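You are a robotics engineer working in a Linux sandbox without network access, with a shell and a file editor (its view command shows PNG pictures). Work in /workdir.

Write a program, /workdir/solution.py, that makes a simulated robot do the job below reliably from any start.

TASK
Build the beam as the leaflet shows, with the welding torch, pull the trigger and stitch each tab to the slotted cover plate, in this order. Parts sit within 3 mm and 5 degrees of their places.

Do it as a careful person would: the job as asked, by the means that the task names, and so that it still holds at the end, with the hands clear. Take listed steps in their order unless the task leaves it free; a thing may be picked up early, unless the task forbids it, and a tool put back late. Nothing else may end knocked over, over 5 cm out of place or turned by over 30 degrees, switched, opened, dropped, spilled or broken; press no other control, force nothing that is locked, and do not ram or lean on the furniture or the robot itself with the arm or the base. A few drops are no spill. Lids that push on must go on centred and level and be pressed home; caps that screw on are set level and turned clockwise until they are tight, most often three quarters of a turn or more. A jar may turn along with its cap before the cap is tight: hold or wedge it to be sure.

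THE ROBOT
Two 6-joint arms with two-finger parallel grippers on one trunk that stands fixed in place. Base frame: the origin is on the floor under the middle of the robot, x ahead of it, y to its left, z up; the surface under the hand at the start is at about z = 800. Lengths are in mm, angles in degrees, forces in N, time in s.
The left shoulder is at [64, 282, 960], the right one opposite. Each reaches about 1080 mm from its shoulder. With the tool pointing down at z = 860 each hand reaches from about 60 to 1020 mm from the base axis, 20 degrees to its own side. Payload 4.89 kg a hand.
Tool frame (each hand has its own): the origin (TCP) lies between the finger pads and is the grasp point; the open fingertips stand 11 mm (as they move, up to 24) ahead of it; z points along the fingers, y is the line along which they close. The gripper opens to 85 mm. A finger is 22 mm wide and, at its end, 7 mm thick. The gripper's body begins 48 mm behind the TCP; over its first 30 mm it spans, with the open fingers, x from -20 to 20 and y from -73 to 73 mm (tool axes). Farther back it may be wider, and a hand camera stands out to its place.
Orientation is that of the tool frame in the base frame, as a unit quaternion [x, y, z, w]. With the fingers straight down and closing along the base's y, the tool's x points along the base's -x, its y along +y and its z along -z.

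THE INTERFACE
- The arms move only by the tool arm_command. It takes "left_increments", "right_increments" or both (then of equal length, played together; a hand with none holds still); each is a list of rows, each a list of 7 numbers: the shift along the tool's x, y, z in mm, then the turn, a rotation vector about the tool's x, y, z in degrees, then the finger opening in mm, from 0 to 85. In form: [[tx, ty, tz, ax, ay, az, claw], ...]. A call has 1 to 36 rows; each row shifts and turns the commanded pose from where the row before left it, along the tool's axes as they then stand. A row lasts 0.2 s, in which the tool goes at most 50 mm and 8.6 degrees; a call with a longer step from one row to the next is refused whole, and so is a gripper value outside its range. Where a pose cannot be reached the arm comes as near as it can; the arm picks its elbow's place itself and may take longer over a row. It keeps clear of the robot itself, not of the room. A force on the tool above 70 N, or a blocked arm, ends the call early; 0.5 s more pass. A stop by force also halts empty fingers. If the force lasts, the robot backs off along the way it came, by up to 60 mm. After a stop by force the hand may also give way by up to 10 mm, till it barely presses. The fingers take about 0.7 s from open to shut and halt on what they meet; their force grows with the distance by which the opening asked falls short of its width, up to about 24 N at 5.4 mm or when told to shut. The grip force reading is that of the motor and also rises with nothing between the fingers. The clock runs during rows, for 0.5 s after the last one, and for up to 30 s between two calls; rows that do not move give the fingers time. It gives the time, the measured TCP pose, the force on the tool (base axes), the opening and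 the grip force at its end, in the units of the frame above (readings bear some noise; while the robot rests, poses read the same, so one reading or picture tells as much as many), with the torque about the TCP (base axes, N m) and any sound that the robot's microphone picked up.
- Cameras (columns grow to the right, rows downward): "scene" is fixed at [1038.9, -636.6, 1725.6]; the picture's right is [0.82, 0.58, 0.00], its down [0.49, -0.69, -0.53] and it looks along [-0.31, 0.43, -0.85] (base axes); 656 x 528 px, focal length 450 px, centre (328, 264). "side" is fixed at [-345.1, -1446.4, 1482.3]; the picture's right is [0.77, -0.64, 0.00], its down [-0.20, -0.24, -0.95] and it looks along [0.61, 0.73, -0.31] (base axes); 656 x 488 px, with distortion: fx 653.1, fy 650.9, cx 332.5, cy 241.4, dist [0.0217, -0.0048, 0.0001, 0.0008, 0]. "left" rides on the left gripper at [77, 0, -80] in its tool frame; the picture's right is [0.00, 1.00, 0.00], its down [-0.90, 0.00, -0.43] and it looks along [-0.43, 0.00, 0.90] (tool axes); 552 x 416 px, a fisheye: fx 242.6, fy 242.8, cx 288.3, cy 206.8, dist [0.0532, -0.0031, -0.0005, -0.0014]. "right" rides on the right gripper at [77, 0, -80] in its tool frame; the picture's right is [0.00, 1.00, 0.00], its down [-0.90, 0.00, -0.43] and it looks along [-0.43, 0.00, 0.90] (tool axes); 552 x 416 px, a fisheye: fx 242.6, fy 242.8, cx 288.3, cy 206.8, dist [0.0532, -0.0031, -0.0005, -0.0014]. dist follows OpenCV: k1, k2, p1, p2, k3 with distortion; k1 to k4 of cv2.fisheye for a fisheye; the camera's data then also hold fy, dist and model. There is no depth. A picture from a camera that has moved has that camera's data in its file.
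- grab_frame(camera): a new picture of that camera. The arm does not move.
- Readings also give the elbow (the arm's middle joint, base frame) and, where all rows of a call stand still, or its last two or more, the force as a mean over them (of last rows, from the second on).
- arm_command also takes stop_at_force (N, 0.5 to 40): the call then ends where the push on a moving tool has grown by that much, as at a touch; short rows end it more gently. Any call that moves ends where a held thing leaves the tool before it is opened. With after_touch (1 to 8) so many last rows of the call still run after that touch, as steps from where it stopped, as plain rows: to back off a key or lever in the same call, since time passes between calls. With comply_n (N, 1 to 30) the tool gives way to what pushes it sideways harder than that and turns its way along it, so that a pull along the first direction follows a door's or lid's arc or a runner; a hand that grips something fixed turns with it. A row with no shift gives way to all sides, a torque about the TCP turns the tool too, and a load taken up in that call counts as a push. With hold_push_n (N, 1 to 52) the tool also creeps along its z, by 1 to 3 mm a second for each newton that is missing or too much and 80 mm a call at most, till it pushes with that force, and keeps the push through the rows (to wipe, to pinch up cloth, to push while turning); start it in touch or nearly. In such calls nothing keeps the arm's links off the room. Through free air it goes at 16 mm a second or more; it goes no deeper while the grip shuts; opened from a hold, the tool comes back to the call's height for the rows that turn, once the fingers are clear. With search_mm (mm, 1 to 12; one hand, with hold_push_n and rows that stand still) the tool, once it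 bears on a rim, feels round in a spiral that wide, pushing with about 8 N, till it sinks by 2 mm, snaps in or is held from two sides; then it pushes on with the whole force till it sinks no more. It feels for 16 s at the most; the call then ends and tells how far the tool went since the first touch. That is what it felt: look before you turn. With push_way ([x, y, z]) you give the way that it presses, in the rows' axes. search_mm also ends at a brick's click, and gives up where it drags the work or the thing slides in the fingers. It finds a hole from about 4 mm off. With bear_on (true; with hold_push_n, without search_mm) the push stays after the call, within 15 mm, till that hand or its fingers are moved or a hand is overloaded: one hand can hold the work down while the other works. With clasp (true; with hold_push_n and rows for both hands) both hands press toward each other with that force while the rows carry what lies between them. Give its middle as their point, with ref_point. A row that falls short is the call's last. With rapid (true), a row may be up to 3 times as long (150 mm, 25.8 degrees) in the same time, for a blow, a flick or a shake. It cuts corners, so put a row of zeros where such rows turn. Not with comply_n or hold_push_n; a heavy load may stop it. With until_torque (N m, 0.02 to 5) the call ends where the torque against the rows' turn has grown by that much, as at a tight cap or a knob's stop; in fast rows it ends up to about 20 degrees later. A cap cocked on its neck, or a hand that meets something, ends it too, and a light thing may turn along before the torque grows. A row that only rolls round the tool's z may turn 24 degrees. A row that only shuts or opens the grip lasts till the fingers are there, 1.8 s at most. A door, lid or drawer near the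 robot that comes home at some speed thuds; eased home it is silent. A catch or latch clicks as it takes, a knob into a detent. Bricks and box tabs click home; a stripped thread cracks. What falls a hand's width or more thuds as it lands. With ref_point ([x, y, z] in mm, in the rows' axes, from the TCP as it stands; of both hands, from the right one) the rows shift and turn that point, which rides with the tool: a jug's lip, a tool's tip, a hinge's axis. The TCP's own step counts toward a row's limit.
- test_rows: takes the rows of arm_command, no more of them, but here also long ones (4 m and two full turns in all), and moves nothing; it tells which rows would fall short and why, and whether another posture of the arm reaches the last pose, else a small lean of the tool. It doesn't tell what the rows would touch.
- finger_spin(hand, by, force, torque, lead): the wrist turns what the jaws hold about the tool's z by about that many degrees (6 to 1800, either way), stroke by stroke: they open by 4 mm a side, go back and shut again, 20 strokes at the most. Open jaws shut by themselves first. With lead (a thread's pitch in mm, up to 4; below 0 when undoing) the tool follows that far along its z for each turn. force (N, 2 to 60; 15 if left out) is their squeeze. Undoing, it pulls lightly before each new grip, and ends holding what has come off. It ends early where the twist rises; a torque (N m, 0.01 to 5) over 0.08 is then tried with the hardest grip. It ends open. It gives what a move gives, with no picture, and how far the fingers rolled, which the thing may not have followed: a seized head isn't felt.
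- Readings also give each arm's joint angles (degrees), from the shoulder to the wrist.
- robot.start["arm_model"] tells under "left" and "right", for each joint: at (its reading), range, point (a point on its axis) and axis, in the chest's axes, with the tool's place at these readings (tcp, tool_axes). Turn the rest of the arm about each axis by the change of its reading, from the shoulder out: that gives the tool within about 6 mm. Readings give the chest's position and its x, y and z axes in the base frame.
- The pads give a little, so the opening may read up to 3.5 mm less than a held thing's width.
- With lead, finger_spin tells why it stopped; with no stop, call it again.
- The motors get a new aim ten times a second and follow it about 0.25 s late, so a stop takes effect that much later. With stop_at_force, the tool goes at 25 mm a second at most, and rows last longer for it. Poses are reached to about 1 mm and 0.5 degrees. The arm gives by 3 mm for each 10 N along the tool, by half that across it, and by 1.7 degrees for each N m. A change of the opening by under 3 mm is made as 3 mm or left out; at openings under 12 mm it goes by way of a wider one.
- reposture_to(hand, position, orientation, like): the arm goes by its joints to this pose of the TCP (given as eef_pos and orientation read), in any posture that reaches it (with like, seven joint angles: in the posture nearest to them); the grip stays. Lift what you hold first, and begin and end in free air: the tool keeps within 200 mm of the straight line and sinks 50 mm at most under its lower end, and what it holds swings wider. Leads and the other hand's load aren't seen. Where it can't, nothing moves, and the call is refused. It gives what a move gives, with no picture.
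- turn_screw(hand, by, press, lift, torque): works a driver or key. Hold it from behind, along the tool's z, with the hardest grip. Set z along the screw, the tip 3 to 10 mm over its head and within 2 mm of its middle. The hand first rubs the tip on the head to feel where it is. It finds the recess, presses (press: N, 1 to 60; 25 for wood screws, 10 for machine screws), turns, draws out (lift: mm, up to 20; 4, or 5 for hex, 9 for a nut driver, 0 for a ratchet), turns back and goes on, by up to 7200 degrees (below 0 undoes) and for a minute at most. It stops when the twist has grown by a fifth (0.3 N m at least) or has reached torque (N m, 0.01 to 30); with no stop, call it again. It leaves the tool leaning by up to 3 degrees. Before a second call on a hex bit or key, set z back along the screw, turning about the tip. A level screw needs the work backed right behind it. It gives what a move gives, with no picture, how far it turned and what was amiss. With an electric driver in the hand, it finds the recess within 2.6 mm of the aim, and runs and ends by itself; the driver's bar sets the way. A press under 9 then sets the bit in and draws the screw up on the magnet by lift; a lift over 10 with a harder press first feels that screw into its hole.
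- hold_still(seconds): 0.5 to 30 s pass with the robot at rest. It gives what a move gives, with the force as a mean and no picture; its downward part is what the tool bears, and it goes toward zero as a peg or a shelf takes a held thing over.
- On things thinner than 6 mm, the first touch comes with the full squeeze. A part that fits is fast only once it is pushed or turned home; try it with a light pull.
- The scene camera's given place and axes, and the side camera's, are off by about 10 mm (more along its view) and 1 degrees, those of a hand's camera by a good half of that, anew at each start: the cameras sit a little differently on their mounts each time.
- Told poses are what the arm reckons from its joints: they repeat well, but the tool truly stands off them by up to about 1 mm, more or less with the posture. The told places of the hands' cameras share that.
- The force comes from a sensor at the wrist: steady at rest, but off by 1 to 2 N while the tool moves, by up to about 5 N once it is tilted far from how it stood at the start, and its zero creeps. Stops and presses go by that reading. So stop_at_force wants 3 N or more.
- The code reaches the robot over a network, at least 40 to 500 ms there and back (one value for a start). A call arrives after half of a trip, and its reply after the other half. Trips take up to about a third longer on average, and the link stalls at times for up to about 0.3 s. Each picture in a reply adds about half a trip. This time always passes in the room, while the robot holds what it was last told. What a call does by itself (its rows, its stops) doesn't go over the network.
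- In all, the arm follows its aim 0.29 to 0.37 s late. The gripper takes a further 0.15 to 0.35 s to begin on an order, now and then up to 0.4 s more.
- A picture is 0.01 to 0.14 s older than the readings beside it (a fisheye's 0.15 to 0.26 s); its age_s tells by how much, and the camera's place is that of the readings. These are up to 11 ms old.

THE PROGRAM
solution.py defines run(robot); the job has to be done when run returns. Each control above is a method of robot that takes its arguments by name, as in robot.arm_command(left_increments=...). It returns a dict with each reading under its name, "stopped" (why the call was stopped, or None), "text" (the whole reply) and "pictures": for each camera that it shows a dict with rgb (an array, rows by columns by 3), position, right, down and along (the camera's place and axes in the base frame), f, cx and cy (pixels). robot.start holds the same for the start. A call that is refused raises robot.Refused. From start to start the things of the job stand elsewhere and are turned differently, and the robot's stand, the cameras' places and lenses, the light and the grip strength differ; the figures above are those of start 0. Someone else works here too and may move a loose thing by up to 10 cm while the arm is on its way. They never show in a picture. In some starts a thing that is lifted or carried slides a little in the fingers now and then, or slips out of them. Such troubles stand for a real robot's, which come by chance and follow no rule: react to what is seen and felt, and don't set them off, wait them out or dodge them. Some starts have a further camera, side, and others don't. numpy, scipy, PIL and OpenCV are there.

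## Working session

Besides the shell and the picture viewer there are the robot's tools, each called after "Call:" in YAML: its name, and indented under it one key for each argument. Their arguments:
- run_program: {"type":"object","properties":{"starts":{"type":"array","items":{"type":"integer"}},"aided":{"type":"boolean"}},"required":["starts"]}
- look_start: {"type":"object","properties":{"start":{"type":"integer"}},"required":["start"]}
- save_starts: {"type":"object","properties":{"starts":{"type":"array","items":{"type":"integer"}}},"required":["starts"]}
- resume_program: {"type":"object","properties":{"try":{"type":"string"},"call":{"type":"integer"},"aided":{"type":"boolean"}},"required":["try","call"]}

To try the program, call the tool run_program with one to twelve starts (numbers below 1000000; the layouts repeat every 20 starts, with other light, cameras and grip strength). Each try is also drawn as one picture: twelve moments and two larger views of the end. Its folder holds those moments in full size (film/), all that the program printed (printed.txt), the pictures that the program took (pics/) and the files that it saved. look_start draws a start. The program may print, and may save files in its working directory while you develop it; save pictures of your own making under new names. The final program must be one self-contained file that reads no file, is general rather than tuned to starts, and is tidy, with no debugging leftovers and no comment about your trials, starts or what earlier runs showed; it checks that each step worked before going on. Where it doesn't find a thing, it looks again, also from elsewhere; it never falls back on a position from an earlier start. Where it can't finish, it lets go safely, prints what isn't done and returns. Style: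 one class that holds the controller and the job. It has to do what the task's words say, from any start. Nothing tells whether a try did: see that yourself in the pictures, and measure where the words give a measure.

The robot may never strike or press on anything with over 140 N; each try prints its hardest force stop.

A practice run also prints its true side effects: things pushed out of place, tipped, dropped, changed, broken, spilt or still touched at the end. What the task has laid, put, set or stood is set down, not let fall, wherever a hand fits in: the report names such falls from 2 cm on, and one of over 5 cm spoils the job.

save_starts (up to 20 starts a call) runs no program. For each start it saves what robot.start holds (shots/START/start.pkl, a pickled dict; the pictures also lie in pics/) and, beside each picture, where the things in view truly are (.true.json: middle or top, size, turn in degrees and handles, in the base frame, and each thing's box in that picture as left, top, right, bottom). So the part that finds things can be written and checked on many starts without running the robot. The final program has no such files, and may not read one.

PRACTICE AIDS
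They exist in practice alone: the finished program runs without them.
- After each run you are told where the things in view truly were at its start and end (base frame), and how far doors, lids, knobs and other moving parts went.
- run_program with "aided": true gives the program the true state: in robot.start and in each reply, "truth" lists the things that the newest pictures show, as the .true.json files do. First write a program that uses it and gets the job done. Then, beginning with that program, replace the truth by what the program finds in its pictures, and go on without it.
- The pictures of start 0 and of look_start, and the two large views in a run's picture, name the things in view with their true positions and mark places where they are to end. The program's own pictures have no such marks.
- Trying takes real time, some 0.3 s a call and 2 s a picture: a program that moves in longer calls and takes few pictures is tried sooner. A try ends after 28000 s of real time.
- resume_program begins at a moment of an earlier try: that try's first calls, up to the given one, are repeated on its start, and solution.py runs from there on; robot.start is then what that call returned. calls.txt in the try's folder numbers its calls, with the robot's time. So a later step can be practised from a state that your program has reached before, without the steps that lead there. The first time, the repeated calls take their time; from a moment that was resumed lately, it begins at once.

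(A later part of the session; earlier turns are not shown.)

```bash
cd /workdir; ls; wc -l src/*.py; cat src/p0_head.py
```

```text
__pycache__
dev
pics
runs
shots
solution.py
src
start0
  164 src/p0_head.py
  146 src/p1_move.py
  198 src/p2_see.py
   45 src/p35_search.py
  146 src/p3_find.py
  164 src/p4_build.py
  140 src/p5_torch.py
  135 src/p6_weld.py
   47 src/p7_job.py
    4 src/p9_run.py
 1189 total
"""Builds the tab-and-slot beam in its jig, then stitches each tab to the cover plate with the welding torch.

Everything is measured with the hand cameras by fitting edge models of the things to their pictures.
Poses are 4 x 4 matrices; lengths are in mm, angles in degrees.
"""
from types import SimpleNamespace

import cv2
import numpy as np
from scipy.optimize import least_squares
from scipy.spatial.transform import Rotation


def vec(*values):
    return np.array(values, float)


def unit(v):
    return v / (np.linalg.norm(v, axis=-1, keepdims=True) + 1e-12)


def pose(x=0., y=0., z=0., rx=0., ry=0., rz=0.):
    """A shift and a rotation vector as a pose."""
    T = np.eye(4)
    T[:3, :3] = Rotation.from_rotvec([rx, ry, rz], degrees=True).as_matrix()
    T[:3, 3] = x, y, z
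    return T


def parts_of(T):
    """The six numbers that give this pose."""
    return np.r_[T[:3, 3], Rotation.from_matrix(T[:3, :3]).as_rotvec(degrees=True)]


def inv(T):
    return np.linalg.inv(T)


def apply(T, points):
    return np.asarray(points, float) @ T[:3, :3].T + T[:3, 3]


def placed(T, position):
    """The orientation of T at another position."""
    T = T.copy()
    T[:3, 3] = position
    return T


def between(start, goal, share, about=None):
    """The pose at this share of the way from start to goal, on which the origin or the point about goes straight."""
    pivot = pose() if about is None else pose(*apply(inv(start), about))
    return start @ pivot @ pose(*share * parts_of(inv(start @ pivot) @ goal @ pivot)) @ inv(pivot)


def heading(T):
    return np.degrees(np.arctan2(T[1, 0], T[0, 0]))


def spread(**spans):
    """A grid of changes of pose; each of x, y, z, rx, ry, rz that is named takes (farthest, step)."""
    axes = [np.arange(-far, far + step / 2, step)
            for far, step in (spans.get(name, (0, 1)) for name in ('x', 'y', 'z', 'rx', 'ry', 'rz'))]
    return np.stack(np.meshgrid(*axes), -1).reshape(-1, 6)


def solid(boxes, step=5.):
    """A model made of boxes (x0, x1, y0, y1, z0, z1), with points along the outer edges of their union."""
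    boxes = np.sort(np.array(boxes, float).reshape(-1, 3, 2), axis=2)
    points, ways, outward = [], [], []
    for box in boxes:
        for k in range(3):
            i, j = (k + 1) % 3, (k + 2) % 3
            count = max(1, round(np.ptp(box[k]) / step))
            for side_i in (0, 1):
                for side_j in (0, 1):
                    p, out = np.zeros((count, 3)), np.zeros((count, 3))
                    p[:, k] = box[k, 0] + (np.arange(count) + .5) / count * np.ptp(box[k])
                    p[:, i], p[:, j] = box[i, side_i], box[j, side_j]
                    out[:, i], out[:, j] = 2 * side_i - 1, 2 * side_j - 1
                    beside = [p + .05 * out * (1 - 2 * np.eye(3)[flip]) for flip in (i, j, k)]
                    covered = np.array([((q[:, None] > boxes[..., 0]) & (q[:, None] < boxes[..., 1])).all(2).any(1)
                                        for q in beside]).any(0)
                    points += list(p[~covered])
                    outward += list(out[~covered])
                    ways += [np.eye(3)[k]] * int((~covered).sum())
    return SimpleNamespace(boxes=boxes, points=np.array(points), ways=np.array(ways), outward=np.array(outward),
                           flanks=None)


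def lathed(flanks, rings, core, step=3.):
    """A model that is round about x, from its flanks (x0, radius0, x1, radius1), edges (x, radius) and core box."""
    turn = np.radians(np.arange(0, 360, 12))
    circle = np.stack([0 * turn, np.cos(turn), np.sin(turn)], 1)
    outward = np.concatenate([circle] * len(rings))
    points = np.concatenate([vec(x, 0, 0) + radius * circle for x, radius in rings])
    samples = [(x0 + k * (x1 - x0), r0 + k * (r1 - r0), (r1 - r0) / (x1 - x0)) for x0, r0, x1, r1 in flanks
               for k in np.arange(.5 * step, x1 - x0, step) / (x1 - x0)]
    return SimpleNamespace(boxes=vec(*core).reshape(1, 3, 2), points=points, ways=np.cross(vec(1, 0, 0), outward),
                           outward=outward, flanks=np.array(samples))


def comb(length, gaps, width):
    """The stretches of a length that remain between gaps of this width."""
    cuts = [-length / 2] + [g + s * width / 2 for g in gaps for s in (-1, 1)] + [length / 2]
    return list(zip(cuts[::2], cuts[1::2]))


# Each thing's x runs along its length, and its origin is in the middle of its underside.
TABLE_Z = 800.
STATIONS = (-75., -25., 25., 75.)
RAIL = solid([(-100, 100, -2, 2, 0, 20)] + [(a, b, -2, 2, 20, 38.6) for a, b in comb(200, STATIONS, 4.8)]
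             + [(a, b, -2, 2, 38.6, 40) for a, b in comb(200, STATIONS, 7)], 4)
RIB = solid([(-35, 35, -2, 2, 20, 40), (-10, 10, -2, 2, 40, 43.6), (-9, 9, -1.1, 1.1, 43.6, 45)]
            + [(a, b, -2, 2, 0, 20) for a, b in comb(70, (-20, 20), 4.8)], 3)
COVER = solid([(-100, 100, s * 10.85, s * 25, 0, 5) for s in (-1, 1)]
              + [(a, b, -10.85, 10.85, 0, 5) for a, b in comb(200, STATIONS, 5.7)], 2.5)
JIG = solid([(-120, 120, -60, 60, 0, 12)]
            + [(e * 88, e * 100.7, y + s * 2.7, y + s * 8, 12, 26) for e in (-1, 1) for y in (-20, 20) for s in (-1, 1)]
            + [(e * 100.7, e * 105.7, y - 8, y + 8, 12, 26) for e in (-1, 1) for y in (-20, 20)], 4)
RAIL_HOLDERS, RIB_HOLDERS = (72, 112), (-81, -27, 27, 81)
BOARD = solid([(-115, 115, -130, 130, 0, 9)] + [(-104, 104, y - 6.5, y + 6.5, 9, 18) for y in RAIL_HOLDERS]
              + [(x - 6.5, x + 6.5, -37, 41, 9, 18) for x in RIB_HOLDERS], 7)

HERE = np.eye(4)

# The torch's x runs along its handle, and its y points to the trigger. The nozzle's origin is the wire's tip.
HANDLE = lathed([(-54, 15.3, -42, 17.4), (9, 16.5, 21, 16.2), (21, 16.2, 45, 18), (45, 18, 65, 17.6),
                 (65, 17.6, 79, 14.8), (83, 15, 89, 15)], [(81.5, 14.7), (91.5, 13.7)], (-58, 92, -11, 11, -11, 11))
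TRIGGER = solid([(26.2, 61.4, 19.8, 25.8, -5, 5)], 3)
NOZZLE = lathed([(-89, 10.5, -77, 12), (-64, 13.7, -54, 13.6), (-49, 11.4, -33, 11), (-33, 11, -15, 9.1)],
                [(-92.8, 8.4), (-72.8, 12.3), (-13, 8.6)], (-92, -14, -5, 5, -5, 5), 2)
TIP = pose(317.8, 91.5, 0, rz=38)
TORCH = [(HANDLE, HERE), (TRIGGER, HERE), (NOZZLE, TIP)]
LYING = pose(z=16.3, ry=.55)
NECK = TIP @ pose(-104)
CARRY_GRIP = pose(-7, 0, 8.5, ry=-15) @ pose(rx=180)
NECK_GRIP = NECK @ pose(ry=-10) @ pose(z=5, rx=180)
TRIGGER_GRIP = pose(38, 2, -23, rx=180)

NOZZLE_SCREEN = vec(-100, -11, -12, 12, -12, 12, -13, 1, -1.2, 1.2, -1.2, 1.2).reshape(2, 3, 2)
COVER_TOP = 57.
STRIKE, FINISH = 13., -9.5  # across the plate: just beyond one end of a slot, and at the other end of its tab
WELDING = vec(-8, 38, 29)  # the torch's yaw, pitch and roll
WIRE_SLOPE = 41.  # much flatter, and the nozzle's rim would touch before the wire
BEAD = vec(-8, 8, -16, 21, 57.5, 58).reshape(1, 3, 2)

DOWN = np.diag([-1., 1., -1., 1.])
CAMERA_AT = vec(77, 0, -80)
CAMERA_ALONG = vec(-.43, 0, .903)
CAMERA_OFFSET = vec(0, -35.1, -105.3)  # CAMERA_AT along the camera's own axes
WRIST = vec(-45, 100, -45, 45, -300, -65).reshape(1, 3, 2)
CARRY_Z = 925.
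FEELING = ((0, 0), (.8, 0), (-.8, 0), (0, 1), (0, -1), (1.6, 0), (-1.6, 0), (1, 1), (-1, -1), (1, -1), (-1, 1))
HANDS = ('left', 'right')
WAYS = np.array([pose(rz=turn)[:3, 0] for turn in np.arange(0, 180, 22.5)] + [(0, 0, 1)]
                + [(pose(rz=turn) @ pose(ry=45))[:3, 0] for turn in range(0, 360, 90)])


class Trouble(Exception):
    """A step did not work."""


class BeamJob:
```

```bash
cd /workdir; cat src/p1_move.py src/p2_see.py
```

```text
    """The controller and the job."""

    def __init__(self, robot):
        self.robot = robot
        self.last = robot.start
        self.aim = {hand: self.measured(hand) for hand in HANDS}
        self.opening = {hand: min(85., self.width(hand)) for hand in HANDS}
        self.axis = {hand: vec(*robot.start['arm_model'][hand]['point'][0][:2]) for hand in HANDS}
        self.mount = {hand: HERE for hand in (*HANDS, None)}
        self.jig = self.board = self.torch = self.torch_home = self.in_left = self.in_right = None
        self.open_tabs, self.struck = sorted(STATIONS, reverse=True), set()
        self.parts = (
            [SimpleNamespace(name='rail', model=RAIL, home=pose(0, y, 9), place=pose(0, at, 12), thick=4,
                             grip=46, entry=14) for y, at in zip(RAIL_HOLDERS, (-20, 20))]
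            + [SimpleNamespace(name='rib', model=RIB, home=pose(x, 2, 9, rz=90), place=pose(at, 0, 12, rz=90),
                               thick=4, grip=46, entry=40) for x, at in zip(RIB_HOLDERS, STATIONS)]
            + [SimpleNamespace(name='cover plate', model=COVER, home=pose(0, -94, 25), place=pose(0, 0, 52),
                               thick=50, grip=13, entry=5)])
        for part in self.parts:
            part.state = 'waiting'

    # ------------------------------------------------------------------ moving

    def measured(self, hand):
        T = np.eye(4)
        T[:3, :3] = Rotation.from_quat(self.last[hand + '_orientation']).as_matrix()
        return placed(T, self.last[hand + '_eef_pos'])

    def width(self, hand):
        return self.last[hand + '_grip_width']

    def send(self, paths, **options):
        """Plays a row to each pose of each hand's path. Returns why the robot stopped early, or None.

        The robot takes shifts to a tenth of a millimetre, so each row makes up for the rounding of the one before.
        """
        for first in range(0, max(map(len, paths.values())), 36):
            rows = {hand + '_increments': [] for hand in paths}
            for hand, path in paths.items():
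                for T in path[first:first + 36]:
                    change = parts_of(inv(self.aim[hand]) @ T)
                    row = [*change[:3].round(1).tolist(), *change[3:].round(2).tolist()]
                    self.aim[hand] = self.aim[hand] @ pose(*row)
                    rows[hand + '_increments'].append([*row, float(self.opening[hand])])
            self.last = self.robot.arm_command(**rows, **options)
            if self.last['stopped']:
                self.aim.update({hand: self.measured(hand) for hand in paths})
                break
            short = [hand for hand in paths if f'{hand} hand out of reach' in self.last['text']]
            if short:
                self.note('SHORT', {h: (parts_of(self.aim[h]), parts_of(self.measured(h)), self.last[h + '_joint angles']) for h in short})
                missed = max(np.linalg.norm((self.aim[hand] - self.measured(hand))[:3, 3]) for hand in short)
                self.last = self.robot.hold_still(seconds=1)
                self.aim.update({hand: self.measured(hand) for hand in short})
                if missed > 20:
                    raise Trouble('a pose is out of reach')
        return self.last['stopped']

    def move(self, goals, step=35., turn=8., rest=0, about=None, **options):
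        """Takes each hand straight to its goal; about is a point that rides along and goes straight instead.

        Returns why the move stopped early, or None.
        """
        starts = {hand: self.aim[hand] for hand in goals}
        lags = {hand: starts[hand][:3, 3] - self.measured(hand)[:3, 3] for hand in goals}
        count = 1
        for hand, goal in goals.items():
            change = parts_of(inv(starts[hand]) @ goal)
            angle, arm = np.linalg.norm(change[3:]), 0 if about is None else np.linalg.norm(about - goal[:3, 3])
            length = max(np.linalg.norm(change[:3]), np.radians(angle) * arm)
            count = max(count, int(np.ceil(max(length / step, angle / turn))))
        stopped = self.send({hand: [between(starts[hand], goal, min(1, (k + 1) / count), about)
                                    for k in range(count + rest)] for hand, goal in goals.items()}, **options)
        if stopped and 'on the row' in stopped:
            for hand, goal in goals.items():
                way = goal[:3, 3] - starts[hand][:3, 3]
                done = (self.measured(hand)[:3, 3] + lags[hand] - starts[hand][:3, 3]) @ way / max(way @ way, 1e-6)
                self.aim[hand] = between(starts[hand], goal, np.clip(done, 0, 1))
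        return stopped

    def go(self, hand, goal, opening=None, **options):
        if opening is not None:
            self.opening[hand] = opening
        return self.move({hand: goal}, **options)

    def shifted(self, hand, goal):
        """The pose to command so that the measured pose becomes goal, given how the arm lags its aim now."""
        here, aim = self.measured(hand), self.aim[hand]
        return placed(goal @ inv(here) @ aim, aim[:3, 3] + goal[:3, 3] - here[:3, 3])

    def settle(self, hand, goal):
        """Brings the measured pose onto goal as closely as the arm allows, unless something holds it off."""
        for _ in range(4):
            error, lag = (parts_of(inv(self.measured(hand)) @ T) for T in (goal, self.aim[hand]))
            if np.linalg.norm(error[:3]) < .2 and np.linalg.norm(error[3:]) < .1:
                return
            if np.linalg.norm(lag[:3]) > 4:
                self.go(hand, goal, step=15, rest=2)
                return
            if self.go(hand, self.shifted(hand, goal), step=15, rest=2):
                return

    def grip(self, hand, opening):
        self.go(hand, self.aim[hand], opening, rest=5)
        return self.width(hand)

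    def rise(self, hand, height, step=20):
        if self.aim[hand][2, 3] < height - 1:
            return self.go(hand, placed(self.aim[hand], [*self.aim[hand][:2, 3], height]), step=step)

    def overreach(self, hand, goal):
        """By how much the wrist would lie beyond its comfortable reach."""
        wrist = apply(goal, vec(0, 0, -242)) - (*self.axis[hand], 960)
        radius = np.sqrt(wrist[:2] @ wrist[:2] - 127 ** 2)
        turn = np.arctan2(wrist[1], wrist[0]) + np.sign(self.axis[hand][1]) * np.arctan2(127, radius)
        link = 100 * unit(np.cross(vec(np.sin(turn), -np.cos(turn), 0), goal[:3, 2]))
        return np.hypot(radius - link[:2] @ vec(np.cos(turn), np.sin(turn)), wrist[2] - link[2]) - 805

    def reachable(self, hand, goal):
        """The goal, drawn in toward the arm as far as its reach demands."""
        inward = unit(self.axis[hand] - apply(goal, vec(0, 0, -242))[:2])
        return pose(*inward * max(0., self.overreach(hand, goal) + 10)) @ goal

    def park(self, hand):
        side = np.sign(self.axis[hand][1])
        goal = pose(400, side * 400, 1060) @ DOWN
        if not np.allclose(self.aim[hand], goal, atol=.2):
            self.rise(hand, 960)
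            self.go(hand, goal, step=45)

    def picture(self, hand):
        return self.view_of(self.robot.grab_frame(camera=hand)['pictures'][hand], hand)

    def look_from(self, hand, goal, opening=None):
        self.go(hand, self.reachable(hand, goal), opening, step=45, rest=2)
        lag = parts_of(inv(self.measured(hand)) @ self.aim[hand])
        if np.linalg.norm(lag[:3]) > 1.8 or np.linalg.norm(lag[3:]) > .8:
            self.last = self.robot.hold_still(seconds=.5)
            self.note('SYNC', hand, lag, parts_of(inv(self.measured(hand)) @ self.aim[hand]))
            self.aim[hand] = self.measured(hand)
        return self.picture(hand)

    def look_at(self, hand, target, distance, yaw=0., tilt=0., opening=None):
        turned = pose(rz=yaw) @ pose(ry=tilt) @ DOWN
        goal = placed(turned, target - turned[:3, :3] @ (CAMERA_AT + distance * CAMERA_ALONG))
        return self.look_from(hand, goal, opening)

    # ------------------------------------------------------------------ seeing

    def view_of(self, picture, hand=None):
        """A picture with its camera's told pose and, for a hand camera, the outline of the gripper before it."""
        told = np.eye(4)
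        told[:3] = np.array([picture[key] for key in ('right', 'down', 'along', 'position')], float).T
        left, _, right = np.linalg.svd(told[:3, :3])
        told[:3, :3] = left @ right
        rgb = np.asarray(picture['rgb'], np.float32)
        view = SimpleNamespace(hand=hand, told=told, rgb=rgb / max(np.percentile(rgb, 85), 30.),
                               focal=vec(picture['f'], picture.get('fy', picture['f'])),
                               centre=vec(picture['cx'], picture['cy']), dist=picture.get('dist'),
                               fisheye=picture.get('model') == 'fisheye', tool=None, screens=[])
        if hand:
            view.tool = self.measured(hand)
            told[:3, 3] = view.tool[:3, 3] + told[:3, :3] @ CAMERA_OFFSET
            view.screens = [(self.gripper_boxes(self.width(h)), self.measured(h)) for h in HANDS]
            view.screens += [(WRIST, self.measured(h)) for h in HANDS if h != hand]
        return view

    @staticmethod
    def gripper_boxes(opening):
        half, tip = opening / 2, 25 - 13 * (opening / 85) ** 2
        boxes = [(-24, 24, -48, 48, -120, -45)]
        for s in (-1, 1):
            boxes += [(-13, 13, s * (half - .5), s * (half + 11), tip - 42, tip + 2),
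                      (-15, 15, s * (half + 2), s * (half + 20), tip - 45, tip - 12),
                      (-21, 21, s * max(half - 22, 3), s * (half + 42), -75, tip - 38)]
        return np.sort(np.array(boxes, float).reshape(-1, 3, 2), axis=2)

    def camera(self, view):
        return view.told @ self.mount[view.hand] if view.hand else view.told

    def project(self, view, points, camera=None):
        """Pixels of base-frame points."""
        camera = self.camera(view) if camera is None else camera
        p = (points - camera[:3, 3]) @ camera[:3, :3]
        if not view.fisheye:
            return view.centre + view.focal * p[..., :2] / np.maximum(p[..., 2:], 1e-6)
        r = np.hypot(p[..., 0], p[..., 1]) + 1e-9
        angle = np.arctan2(r, p[..., 2])
        bent = angle * (1 + angle ** 2 * np.polyval(view.dist[3::-1], np.minimum(angle, 1.4) ** 2))
        return view.centre + view.focal * p[..., :2] * (bent / r)[..., None]

    @staticmethod
    def in_picture(view, pixels, margin=5):
        height, width = view.rgb.shape[:2]
        inside = ((pixels > margin) & (pixels < vec(width, height) - 1 - margin)).all(-1)
        if view.fisheye:
            inside &= np.linalg.norm(pixels - view.centre, axis=-1) < .5 * width - 4 - margin
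        return inside

    def in_sight(self, view, points, screens=()):
        """Which points are in the picture and hidden by none of the (boxes, pose) screens."""
        clear = self.in_picture(view, self.project(view, points))
        for boxes, T in [*view.screens, *screens]:
            back = inv(T)
            eye = apply(back, self.camera(view)[:3, 3])
            rays = apply(back, points) - eye
            rays = np.where(np.abs(rays) < 1e-9, 1e-9, rays)
            hits = (boxes[None] - eye[:, None]) / rays[:, None, :, None]
            enter, leave = hits.min(3).max(2), hits.max(3).min(2)
            clear &= ~((enter < leave) & (enter < 1) & (leave > 0)).any(1)
        return clear

    @staticmethod
    def round_edges(model, eye):
        """The near halves of a lathed model's rings, and its silhouette, as seen from eye."""
        near = (unit(eye - model.points) * model.outward).sum(1) > .2
        edges = [(model.points[near], model.ways[near], model.outward[near])]
        x, radius, slope = model.flanks.T[..., None]
        axis, toward = vec(1, 0, 0), unit(eye * (0, 1, 1))
        lean = np.clip((radius + slope * (eye[0] - x)) / np.hypot(eye[1], eye[2]), -1, 1)
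        for side in (-1, 1):
            out = lean * toward + side * np.sqrt(1 - lean ** 2) * np.cross(axis, toward)
            edges.append((x * axis + radius * out, axis + slope * out, out))
        return [np.concatenate(column) for column in zip(*edges)]

    def outline(self, view, things, T, screens=()):
        """Points and directions, in the frame T, of the edges that this view shows of the (model, pose) things."""
        screens = [*screens, *[(model.boxes, T @ at) for model, at in things]]
        points, ways = [], []
        for model, at in things:
            p, way, out = model.points, model.ways, model.outward
            if model.flanks is not None:
                p, way, out = self.round_edges(model, apply(inv(T @ at), self.camera(view)[:3, 3]))
            shown = self.in_sight(view, apply(T @ at, p + .05 * out), screens)
            points.append(apply(at, p[shown]))
            ways.append(way[shown] @ at[:3, :3].T)
        return np.concatenate(points), np.concatenate(ways)

    def across(self, view, points, ways, T):
        """Pixels of edge points, and the direction across each edge in the picture."""
        pixels = self.project(view, apply(T, points))
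        along = unit(self.project(view, apply(T, points + .5 * ways)) - pixels)
        return pixels, along[:, ::-1] * (1, -1)

    @staticmethod
    def sample(image, pixels):
        pixels = pixels.astype(np.float32)
        return cv2.remap(image, pixels[..., 0], pixels[..., 1], cv2.INTER_LINEAR, borderMode=cv2.BORDER_REPLICATE)

    def nearest_edges(self, view, pixels, normals, reach):
        """How far along its normal the picture's edge lies from each pixel, and how strong it is."""
        steps = np.arange(-reach - 1.5, reach + 1.6, .5)
        lines = pixels[:, None] + steps[:, None] * normals[:, None]
        along = (normals[:, ::-1] * (-1, 1))[:, None]
        profile = np.mean([self.sample(view.rgb, lines + k * along) for k in (-2, -1, 0, 1, 2)], axis=0)
        slope = np.linalg.norm(profile[:, 3:] - profile[:, :-3], axis=2)
        before, here, after = slope[:, :-2], slope[:, 1:-1], slope[:, 2:]
        steps = -reach - .25 + .5 * np.arange(here.shape[1])
        merit = np.where((here >= before) & (here > after), np.sqrt(here) * np.exp(-(steps / reach) ** 2), 0)
        best = np.arange(len(pixels)), merit.argmax(1)
        bend = np.minimum(before[best] - 2 * here[best] + after[best], -1e-6)
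        offset = steps[best[1]] + .25 * np.clip((before[best] - after[best]) / bend, -1, 1)
        return offset, np.where(merit[best] > 0, here[best], 0)

    def fit(self, views, things, T, slack, reaches=(5, 3, 2, 2), screens=(), calibrate=False):
        """Refines the pose T of rigidly joined things; slack tells how far each of its six numbers may give.

        With calibrate, the mount of the views' camera is refined too. Returns the pose and the share of the
        expected edges that the pictures confirm.
        """
        slack = vec(*slack, *([8, 8, 8, 1, 1, 1] if calibrate else [0] * 6))
        free, change, hand = slack > 0, np.zeros(12), views[0].hand
        start, mount = T, self.mount[hand]
        share = 0.
        for reach in reaches:
            matches = []
            for view in views:
                points, ways = self.outline(view, things, T, screens)
                if len(points):
                    pixels, normals = self.across(view, points, ways, T)
                    offset, strength = self.nearest_edges(view, pixels, normals, reach)
                    matches.append((view, points, normals, (pixels * normals).sum(1) + offset,
                                    np.clip((strength - .025) / .08, 0, 1)))
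            if not matches:
                return T, 0.

            def misses(x):
                change[free] = x
                moved, mounted = start @ pose(*change[:6]), mount @ pose(*change[6:])
                return np.concatenate([
                    (self.project(v, apply(moved, p), v.told @ mounted if calibrate else None) * n).sum(1) - edge
                    for v, p, n, edge, _ in matches])

            weight = np.concatenate([m[4] for m in matches])
            x = change[free].copy()
            for _ in range(4):
                miss = misses(x)
                slopes = np.array([(misses(x + .01 * e) - miss) / .01 for e in np.eye(len(x))]).T
                trust = weight / (1 + (miss / (.3 * reach)) ** 2) ** 2
                stiffness = np.diag(2 / slack[free] ** 2)
                x = x - np.linalg.solve(slopes.T @ (trust[:, None] * slopes) + stiffness,
                                        slopes.T @ (trust * miss) + stiffness @ x)
            share = float(np.mean((np.abs(misses(x)) < 1) & (weight > .15)))
            T = start @ pose(*change[:6])
            if calibrate:
                self.mount[hand] = mount @ pose(*change[6:])
        return T, share

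    def ranked(self, views, things, T, changes, blur=1., screens=(), count=1):
        """Of the poses T @ change, so many distinct ones whose edges lie best on those of the pictures."""
        changes = np.asarray(changes, float)
        poses = np.tile(HERE, (len(changes), 1, 1))
        poses[:, :3, :3] = Rotation.from_rotvec(changes[:, 3:], degrees=True).as_matrix()
        poses[:, :3, 3] = changes[:, :3]
        poses, score, marks = T @ poses, np.zeros(len(changes)), [np.zeros((len(changes), 1, 2))]
        for view in views:
            points, ways = self.outline(view, things, T, screens)
            if not len(points):
                continue
            keep = np.linspace(0, len(points) - 1, min(len(points), 300)).astype(int)
            points, normals = points[keep], self.across(view, points[keep], ways[keep], T)[1]
            soft = cv2.GaussianBlur(view.rgb, (0, 0), blur)
            pixels = self.project(view, points @ poses[:, :3, :3].transpose(0, 2, 1) + poses[:, None, :3, 3])
            step = self.sample(soft, pixels + blur * normals) - self.sample(soft, pixels - blur * normals)
            score += (np.tanh(np.linalg.norm(step, axis=2) / .2) * self.in_picture(view, pixels)).sum(1)
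            marks.append(pixels[:, ::10])
        marks, best = np.concatenate(marks, 1), []
        while len(best) < count and score.max() >= 0:
            best.append(poses[score.argmax()])
            score[np.linalg.norm(marks - marks[score.argmax()], axis=2).max(1) < 5 * blur] = -1
        return best

    def best_of(self, *arguments):
        return self.ranked(*arguments)[0]

    def lock_on(self, views, things, T, changes, blur, slack):
        """Fits things from the pose T and then from the likeliest changes of it, till a fit is convincing."""
        best = self.fit(views, things, T, slack, (5, 4, 3, 2, 2))
        if best[1] < .85:
            for start in self.ranked(views, things, T, changes, blur, count=30):
                best = max(best, self.fit(views, things, start, slack, (5, 4, 3, 2, 2)), key=lambda fit: fit[1])
                if best[1] > .85:
                    break
        return best[0]
```

```bash
cd /workdir; cat src/p3_find.py src/p35_search.py src/p4_build.py
```

```text
    # ------------------------------------------------------------------ finding

    def candidates(self, view, probes, height, centre, radius, yaws, count=8):
        """Likely poses on the table of a thing whose plan view shows each probe's cue (cue, x, y, length, width)."""
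        cell = 2.5
        ticks = np.arange(-radius, radius + cell, cell)
        plan = np.stack([*np.meshgrid(ticks, ticks), np.full((len(ticks),) * 2, height)], -1)
        found = []
        for yaw in yaws:
            T = pose(centre[0], centre[1], TABLE_Z, rz=yaw)
            pixels = self.project(view, apply(T, plan))
            photo = cv2.GaussianBlur(self.sample(view.rgb, pixels), (0, 0), .7)
            eye = apply(inv(T), self.camera(view)[:3, 3])
            steep = np.linalg.norm(plan - eye, axis=2) < 2.3 * eye[2]
            inside = (self.in_picture(view, pixels) & steep).astype(np.float32)
            tint = photo / (photo.sum(2, keepdims=True) + .15)
            tint /= np.median(tint[inside > 0], axis=0) if inside.any() else 1
            cues = {'dark': lambda: np.clip((.65 - photo.max(2)) / .3, 0, 1),
                    'red': lambda: np.clip((tint[..., 0] - tint[..., 1:].max(2) - .15) / .5, 0, 1),
                    'blue': lambda: np.clip((tint[..., 2] - tint[..., :2].max(2) - .1) / .35, 0, 1),
                    'wood': lambda: np.clip((tint[..., 0] - tint[..., 2] - .1) / .2, 0, 1),
                    'bare': lambda: np.clip((.3 - tint[..., 0] + tint[..., 2]) / .2, 0, 1),
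                    'end': lambda: np.tanh(np.linalg.norm(cv2.Sobel(photo, -1, 1, 0), axis=2) / .7),
                    'side': lambda: np.tanh(np.linalg.norm(cv2.Sobel(photo, -1, 0, 1), axis=2) / .7)}
            cues = {name: cues[name]() * inside for name in {probe[0] for probe in probes}}
            score = 0
            for name, x, y, length, width in probes:
                mean = cv2.blur(cues[name], (max(1, round(length / cell)), max(1, round(width / cell))))
                mean = cv2.warpAffine(mean, np.float32([[1, 0, -x / cell], [0, 1, -y / cell]]), mean.shape[::-1])
                score = score + np.sqrt(np.maximum(mean, 0))
            peaks = np.argwhere(score == cv2.dilate(score, np.ones((9, 9), np.uint8)))
            for row, column in sorted(peaks, key=lambda p: -score[p[0], p[1]])[:3]:
                found.append((score[row, column], T @ pose(ticks[column], ticks[row])))
        best = []
        for _, T in sorted(found, key=lambda f: -f[0]):
            if len(best) < count and all(np.linalg.norm(T[:3, 3] - B[:3, 3]) > 15 or T[:3, 0] @ B[:3, 0] < .97
                                         for B in best):
                best.append(T)
        return best

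    @staticmethod
    def rectangle(length, width):
        """Probes for the four sides of a rectangle."""
        return ([('side', x * length / 4, y * width / 2, length / 2, 4) for x in (-1, 1) for y in (-1, 1)]
                + [('end', x * length / 2, 0, 4, width) for x in (-1, 1)])

    def track(self, view, things, T, far=0., screens=()):
        """Fits things that stand on the table near the pose T, first trying shifts of up to far."""
        if far:
            T = self.best_of([view], things, T, spread(x=(far, 2.5), y=(far, 2.5), rz=(3, 1.5)), 1.5, screens)
        return self.fit([view], things, T, (10, 10, 0, 0, 0, 5), (4, 3, 2, 2), screens)

    def things_of(self, what):
        """The (model, pose) things that make up the jig, the board or the lying torch as they are now."""
        if what == 'jig':
            return [(JIG, HERE)] + [(part.model, part.place) for part in self.parts if part.state == 'placed']
        if what == 'board':
            return [(BOARD, HERE)] + [(part.model, part.home) for part in self.parts if part.state == 'waiting']
        return [(model, LYING @ at) for model, at in TORCH]

    def spot(self, view, what):
        """Searches all of this view for the jig, the board or the torch. False if it is not there."""
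        flips, height = [HERE], 10
        if what == 'jig':
            probes, yaws = self.rectangle(240, 120), np.arange(0, 180, 4)
            probes += [('dark', x, 0, 100, 100) for x in (-55, 55)] + [('red', x, 0, 25, 60) for x in (-97, 97)]
        elif what == 'board':
            probes, yaws, flips = self.rectangle(230, 260), np.arange(-90, 90, 4), [HERE, pose(rz=180)]
            for cue, margin in (('wood', -5), ('bare', 6)):
                probes += [probe for s in (-1, 1)
                           for probe in ((cue, s * (115 + margin), 0, 8, 240), (cue, 0, s * (130 + margin), 210, 8))]
        else:
            probes = [('dark', -20, 0, 60, 24), ('dark', 45, 0, 60, 24), ('red', 44, 23, 32, 5), ('blue', 87, 0, 8, 24)]
            yaws, height = np.arange(0, 360, 4), 20
        best, merit, things = None, .66, self.things_of(what)
        for T in self.candidates(view, probes, height, view.tool[:2, 3], 420, yaws):
            for flip in flips:
                fitted = self.track(view, things, T @ flip, 7.5)[0]
                share = self.fit([view], things, fitted, (10, 10, 6, 1.5, 1.5, 3), (3, 2, 2))[1]
                self.note('  try', share)
                if share > merit:
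                    best, merit = fitted, share
            if merit > .76:
                break
        self.note('spot', what, merit)
        if best is not None:
            setattr(self, what, best @ pose(rz=180) if what == 'jig' and best[1, 0] < 0 else best)
        return best is not None

    def find(self, hand, what):
        """Looks for the jig, the board or the torch from high above, from one place after another."""
        known = getattr(self, what)
        first = vec(650, {'jig': -100, 'board': 170, 'torch': -350}[what]) if known is None else known[:2, 3]
        farthest = (800 if first[1] < -200 else 720, 280)
        self.rise(hand, 960)
        for offset in ((0, 0), (-70, -90), (-70, 90), (90, 0), (-160, 0)):
            if self.spot(self.look_from(hand, pose(*np.minimum(first + offset, farthest), 1100) @ DOWN), what):
                return
        raise Trouble(f'the {what} was not found')

    def refresh(self, view, what, screens=()):
        """Measures the jig, the board or the torch anew in a close view; False if it is not about where it was."""
        for far in (0, 12.5):
            T, share = self.track(view, self.things_of(what), getattr(self, what), far, screens)
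            self.note('refresh', what, parts_of(inv(getattr(self, what)) @ T)[[0, 1, 5]], share)
            if share > .62:
                setattr(self, what, T)
                return True
        return False

    def calibrate(self, hand):
        """Finds how the hand's camera truly sits on its mount, from several views of the empty jig."""
        jig = [(JIG, HERE)]
        changes = spread(x=(15, 3), y=(15, 3), z=(8, 8), rz=(1.5, 1.5))
        corners = JIG.points[::20]
        for attempt in range(3):
            self.mount[hand] = HERE
            if attempt or self.jig is None:
                self.find(hand, 'jig')
            seen = []
            for yaw, tilt, along, distance in ((0, 0, 0, 210), (-90, 0, 30, 190), (0, 0, 90, 165), (0, -25, 0, 210),
                                               (0, 0, -90, 165), (80, 0, -30, 190)):
                view = self.look_at(hand, apply(self.jig, vec(along, 0, 12)), distance, yaw, tilt, 85)
                T = self.best_of([view], jig, self.jig, changes, 2)
                T, share = self.fit([view], jig, T, (10, 10, 10, 1, 1, 2))
                if share > .5:
                    seen.append((view, T))
            if len(seen) < 5:
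                continue

            def misses(x):
                return np.concatenate([
                    self.project(v, apply(self.jig @ pose(x[6], x[7], rz=x[8]), corners), v.told @ pose(*x[:6]))
                    - self.project(v, apply(T, corners)) for v, T in seen]).ravel()

            x = least_squares(misses, np.zeros(9), loss='soft_l1').x
            self.mount[hand], T = pose(*x[:6]), self.jig @ pose(x[6], x[7], rz=x[8])
            views = [view for view, _ in seen]
            for _ in range(2):
                T = self.fit(views, jig, T, (10, 10, .3, 0, 0, 2), (3, 2, 2), calibrate=True)[0]
            singles = [self.fit([view], jig, T, (5, 5, 0, 0, 0, 2), (3, 2)) for view in views]
            if all(share > .6 and np.linalg.norm(single[:3, 3] - T[:3, 3]) < 1.2 for single, share in singles):
                self.jig = placed(T, [*T[:2, 3], TABLE_Z])
                return
        raise Trouble(f'the {hand} camera could not be calibrated')

    def edge_volume(self, views, grid):
        """For each of the directions WAYS and each point of the grid, how well the views show such an edge there."""
        volume = np.zeros((len(WAYS), *grid.shape[:3]), np.float32)
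        for view in views:
            pixels = self.project(view, grid).astype(np.float32)
            soft, flat = cv2.GaussianBlur(view.rgb, (0, 0), 1), pixels.reshape(-1, grid.shape[2], 2)
            gx, gy = (self.sample(cv2.Sobel(soft, -1, *d), flat).reshape(grid.shape) for d in ((1, 0), (0, 1)))
            steps, inside = np.stack(np.gradient(pixels, axis=(2, 1, 0)), -1), self.in_picture(view, pixels)
            for edges, way in zip(volume, WAYS.astype(np.float32)):
                x, y = np.split(unit(steps @ way), 2, axis=-1)
                crossing = np.linalg.norm(gx * y - gy * x, axis=-1) - np.linalg.norm(gx * x + gy * y, axis=-1)
                edges += np.tanh(np.maximum(crossing, 0) / .25) * inside
        return volume

    def loose_poses(self, views, part, centre):
        """Likely poses of a part that lies or leans near centre, a few for each tilt about its length."""
        cell, rim = 2.5, 44
        ticks, heights = cell * np.arange(-76, 77), TABLE_Z + cell * np.arange(32)
        grid = np.stack(np.meshgrid(heights, centre[1] + ticks, centre[0] + ticks, indexing='ij')[::-1], -1)
        volume, model = self.edge_volume(views, grid), part.model
        for tilt in (-25, -10, 0, 10, 25) if model is COVER else np.arange(-105, 106, 15):
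            found = []
            for yaw in np.arange(0, 180, 5 if model is RIB else 2):
                T = pose(rz=yaw) @ pose(rx=tilt)
                upper = np.flatnonzero(model.outward @ T[2, :3] > -.4)
                upper = upper[np.linspace(0, len(upper) - 1, 60).astype(int)]
                points = apply(T, model.points[upper])
                corner = vec(*points[:, :2].mean(0), points[:, 2].min())
                ways = np.abs(model.ways[upper] @ T[:3, :3].T @ WAYS.T).argmax(1)
                size, levels = len(ticks) - 2 * rim, len(heights) - 20
                score = sum(volume[way, z:z + levels, rim + y:rim + y + size, rim + x:rim + x + size]
                            for way, (x, y, z) in zip(ways, np.round((points - corner) / cell).astype(int)))
                for _ in range(3):
                    z, y, x = np.unravel_index(score.argmax(), score.shape)
                    found.append((score[z, y, x], placed(T, grid[z, rim + y, rim + x] - corner)))
                    score[:, max(0, y - 4):y + 5, max(0, x - 4):x + 5] = 0
            yield from [(s, T) for s, T in sorted(found, key=lambda f: -f[0]) if not self.is_another(part, T)][:3]

    def is_another(self, part, T):
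        """Whether a part at T would be one that stands in its holder or its place."""
        middle = part.model.points.mean(0)
        return any(np.linalg.norm(apply(T, middle) - apply(at, other.model.points.mean(0))) < 9 for other in self.parts
                   for state, at in (('waiting', self.board @ other.home), ('placed', self.jig @ other.place))
                   if other is not part and other.state == state)

    # ------------------------------------------------------------------ building

    @staticmethod
    def over(T, height):
        """The tool pointing down at this height over a part, closing across it, its camera on the robot's side."""
        yaw = (heading(T) + 135) % 180 - 135
        return pose(*apply(T, vec(0, 0, height)), rz=yaw) @ DOWN

    def hand_for(self, part, lying):
        goals = [self.over(T, 110) for T in (lying, self.jig @ part.place)]
        strain = {hand: max(self.overreach(hand, goal) for goal in goals) for hand in HANDS}
        return 'left' if strain['left'] < max(-10, strain['right']) else 'right'

    def look_beside(self, hand, T, opening):
        """A view of a standing part from a little to one side, so that its face shows."""
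        goal = placed(self.over(T, 0), [*T[:2, 3], CARRY_Z])
        aside = goal[:3, 1] * -np.sign(goal[:3, 1] @ vec(1, .5, 0))
        return self.look_from(hand, pose(*35 * aside) @ goal, opening)

    def others(self, part, what):
        T = getattr(self, what)
        return [(model.boxes, T @ at) for model, at in self.things_of(what)
                if at is not part.place and at is not part.home]

    def locate(self, hand, part):
        """The part's pose in its holder, from a close view."""
        for _ in range(3):
            view = self.look_beside(hand, self.board @ part.home, part.thick + 26)
            if self.refresh(view, 'board'):
                T, share = self.fit([view], [(part.model, HERE)], self.board @ part.home, (2, 1, .3, .3, .3, 1),
                                    (3, 2, 2), self.others(part, 'board'))
                self.note('locate', part.name, parts_of(inv(self.board @ part.home) @ T), share)
                return T if share > .45 else None
            self.find(hand, 'board')
        raise Trouble('the board does not stay in sight')

    def holds(self, hand, part):
        return abs(self.width(hand) - part.thick) < 2.5

    def pick(self, hand, part, T):
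        """Takes the part that stands at T and lifts it. Returns its pose in the tool's frame, or None."""
        goal = self.over(T, part.grip)
        self.go(hand, pose(z=40) @ goal, part.thick + 20, rest=1)
        self.settle(hand, pose(z=40) @ goal)
        if not self.go(hand, self.shifted(hand, goal), step=10, stop_at_force=6):
            self.grip(hand, 0)
            held = inv(self.measured(hand)) @ T
            if self.holds(hand, part):
                self.rise(hand, goal[2, 3] + 20, step=7)
            if self.holds(hand, part):
                self.rise(hand, CARRY_Z, step=15)
            if self.holds(hand, part):
                return pose(y=-held[1, 3]) @ held
        self.grip(hand, part.thick + 16)
        self.rise(hand, CARRY_Z)
        return None

    def in_hand(self, view, part, held):
        """The held part's pose in the tool's frame. Only the cover plate shows how far it has slid."""
        thing, T, slack = [(part.model, HERE)], view.tool @ held, (0, 1, 0, 0, 0, .3)
        if part.model is COVER:
            T = self.best_of([view], thing, T, [(0, 0, z, 0, 0, 0) for z in np.arange(-9, 2.)], .8)
            slack = (1, 1, 2, 1, 1, .3)
        T, share = self.fit([view], thing, T, slack, (3, 2, 2))
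        self.note('in hand', parts_of(inv(view.tool @ held) @ T), share)
        return inv(view.tool) @ T if share > .5 else held

    def seat_pose(self, part, held):
        """The tool's pose with the held part in its place."""
        goals = [self.jig @ part.place @ pose(rz=flip) @ inv(held) for flip in (0, 180)]
        return max(goals, key=lambda goal: goal[:3, 0] @ vec(-1, 1, 0))

    def line_up(self, hand, part, held, clearance):
        """Holds the part just over its place, measuring part and jig in the same picture. None if it is lost."""
        for _ in range(4):
            goal = self.seat_pose(part, held)
            view = self.look_from(hand, placed(goal, [*goal[:2, 3], CARRY_Z]))
            if not self.holds(hand, part):
                return None
            held = self.in_hand(view, part, held)
            if not self.refresh(view, 'jig', [(part.model.boxes, view.tool @ held)]):
                self.find(hand, 'jig')
                continue
            if np.linalg.norm((self.seat_pose(part, held) - view.tool)[:2, 3]) > 15:
                continue
            self.go(hand, self.shifted(hand, pose(z=clearance) @ self.seat_pose(part, held)), step=12, rest=2)
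            view = self.picture(hand)
            if not self.holds(hand, part):
                return None
            held = self.in_hand(view, part, held)
            if self.refresh(view, 'jig', [(part.model.boxes, view.tool @ held)]):
                if np.linalg.norm((self.seat_pose(part, held) - view.tool)[:2, 3]) < 5:
                    return held
            self.rise(hand, CARRY_Z)
        raise Trouble('the jig does not stay in sight')

    def insert(self, hand, part, held):
        """Lowers the part into its place, feeling round for it where it stops short. False if it is lost."""
        for _ in range(3):
            held = self.line_up(hand, part, held, part.entry + 10)
            if held is None:
                return False
            seat, short = self.seat_pose(part, held), part.entry
            for x, y in FEELING:
                if y and short < part.entry - 2.5:
                    continue
                goal = seat @ pose(x, y)
                self.settle(hand, placed(goal, [*goal[:2, 3], self.measured(hand)[2, 3]]))
                self.go(hand, self.shifted(hand, pose(z=-3) @ goal), step=4, stop_at_force=6)
                short = self.measured(hand)[2, 3] - seat[2, 3]
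                self.note('insert', (x, y), round(short, 1), parts_of(inv(goal) @ self.measured(hand)), self.last[hand + '_force'])
                if short < (15 if part.model is RIB else 2.5) or not self.holds(hand, part):
                    return True
                self.go(hand, pose(z=4) @ self.aim[hand], step=5, rest=1)
            if short < part.entry - 2.5:
                self.go(hand, self.shifted(hand, pose(z=-3) @ seat), step=4, stop_at_force=6)
                return True
            self.rise(hand, CARRY_Z, step=10)
        raise Trouble(f'a {part.name} does not go into its place')

    def seated(self, hand, part):
        """The part's pose near its place in the jig, from a close view, or None."""
        place = self.jig @ part.place
        view = self.look_beside(hand, place, None)
        self.refresh(view, 'jig', [(part.model.boxes, place)])
        place, thing, screens = self.jig @ part.place, [(part.model, HERE)], self.others(part, 'jig')
        T = self.best_of([view], thing, place, [(x, 0, z, 0, 0, 0) for x in (-2, 0, 2) for z in range(0, 43)], 1, screens)
        T, share = self.fit([view], thing, T, (2, 1, 3, 2, 2, 1), (3, 2, 2), screens)
        self.note('seated', parts_of(inv(place) @ T), share)
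        return T if share > .45 else None

    def fit_part(self, part):
        T = None
        for _ in range(6):
            hand = self.hand_for(part, self.board @ part.home)
            self.park('left' if hand == 'right' else 'right')
            T = self.locate(hand, part) if T is None else T
            if T is None:
                raise Trouble(f'a {part.name} is not to be found')
            held, T = self.pick(hand, part, T), None
            if held is None:
                continue
            part.state = 'held'
            inserted = self.insert(hand, part, held)
            self.grip(hand, part.thick + 14)
            self.rise(hand, CARRY_Z)
            T = self.seated(hand, part) if inserted else None
            if T is not None:
                off = apply(T, part.model.points) - apply(self.jig @ part.place, part.model.points)
                if np.abs(off).max() < (5 if part.model is RIB else 2.8):
                    part.state = 'placed'
                    return
            part.state = 'waiting'
        raise Trouble(f'a {part.name} does not go into its place')

    def build(self):
        self.park('left')
        self.calibrate('right')
        self.park('right')
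        self.calibrate('left')
        self.find('left', 'board')
        for part in self.parts:
            self.fit_part(part)
```

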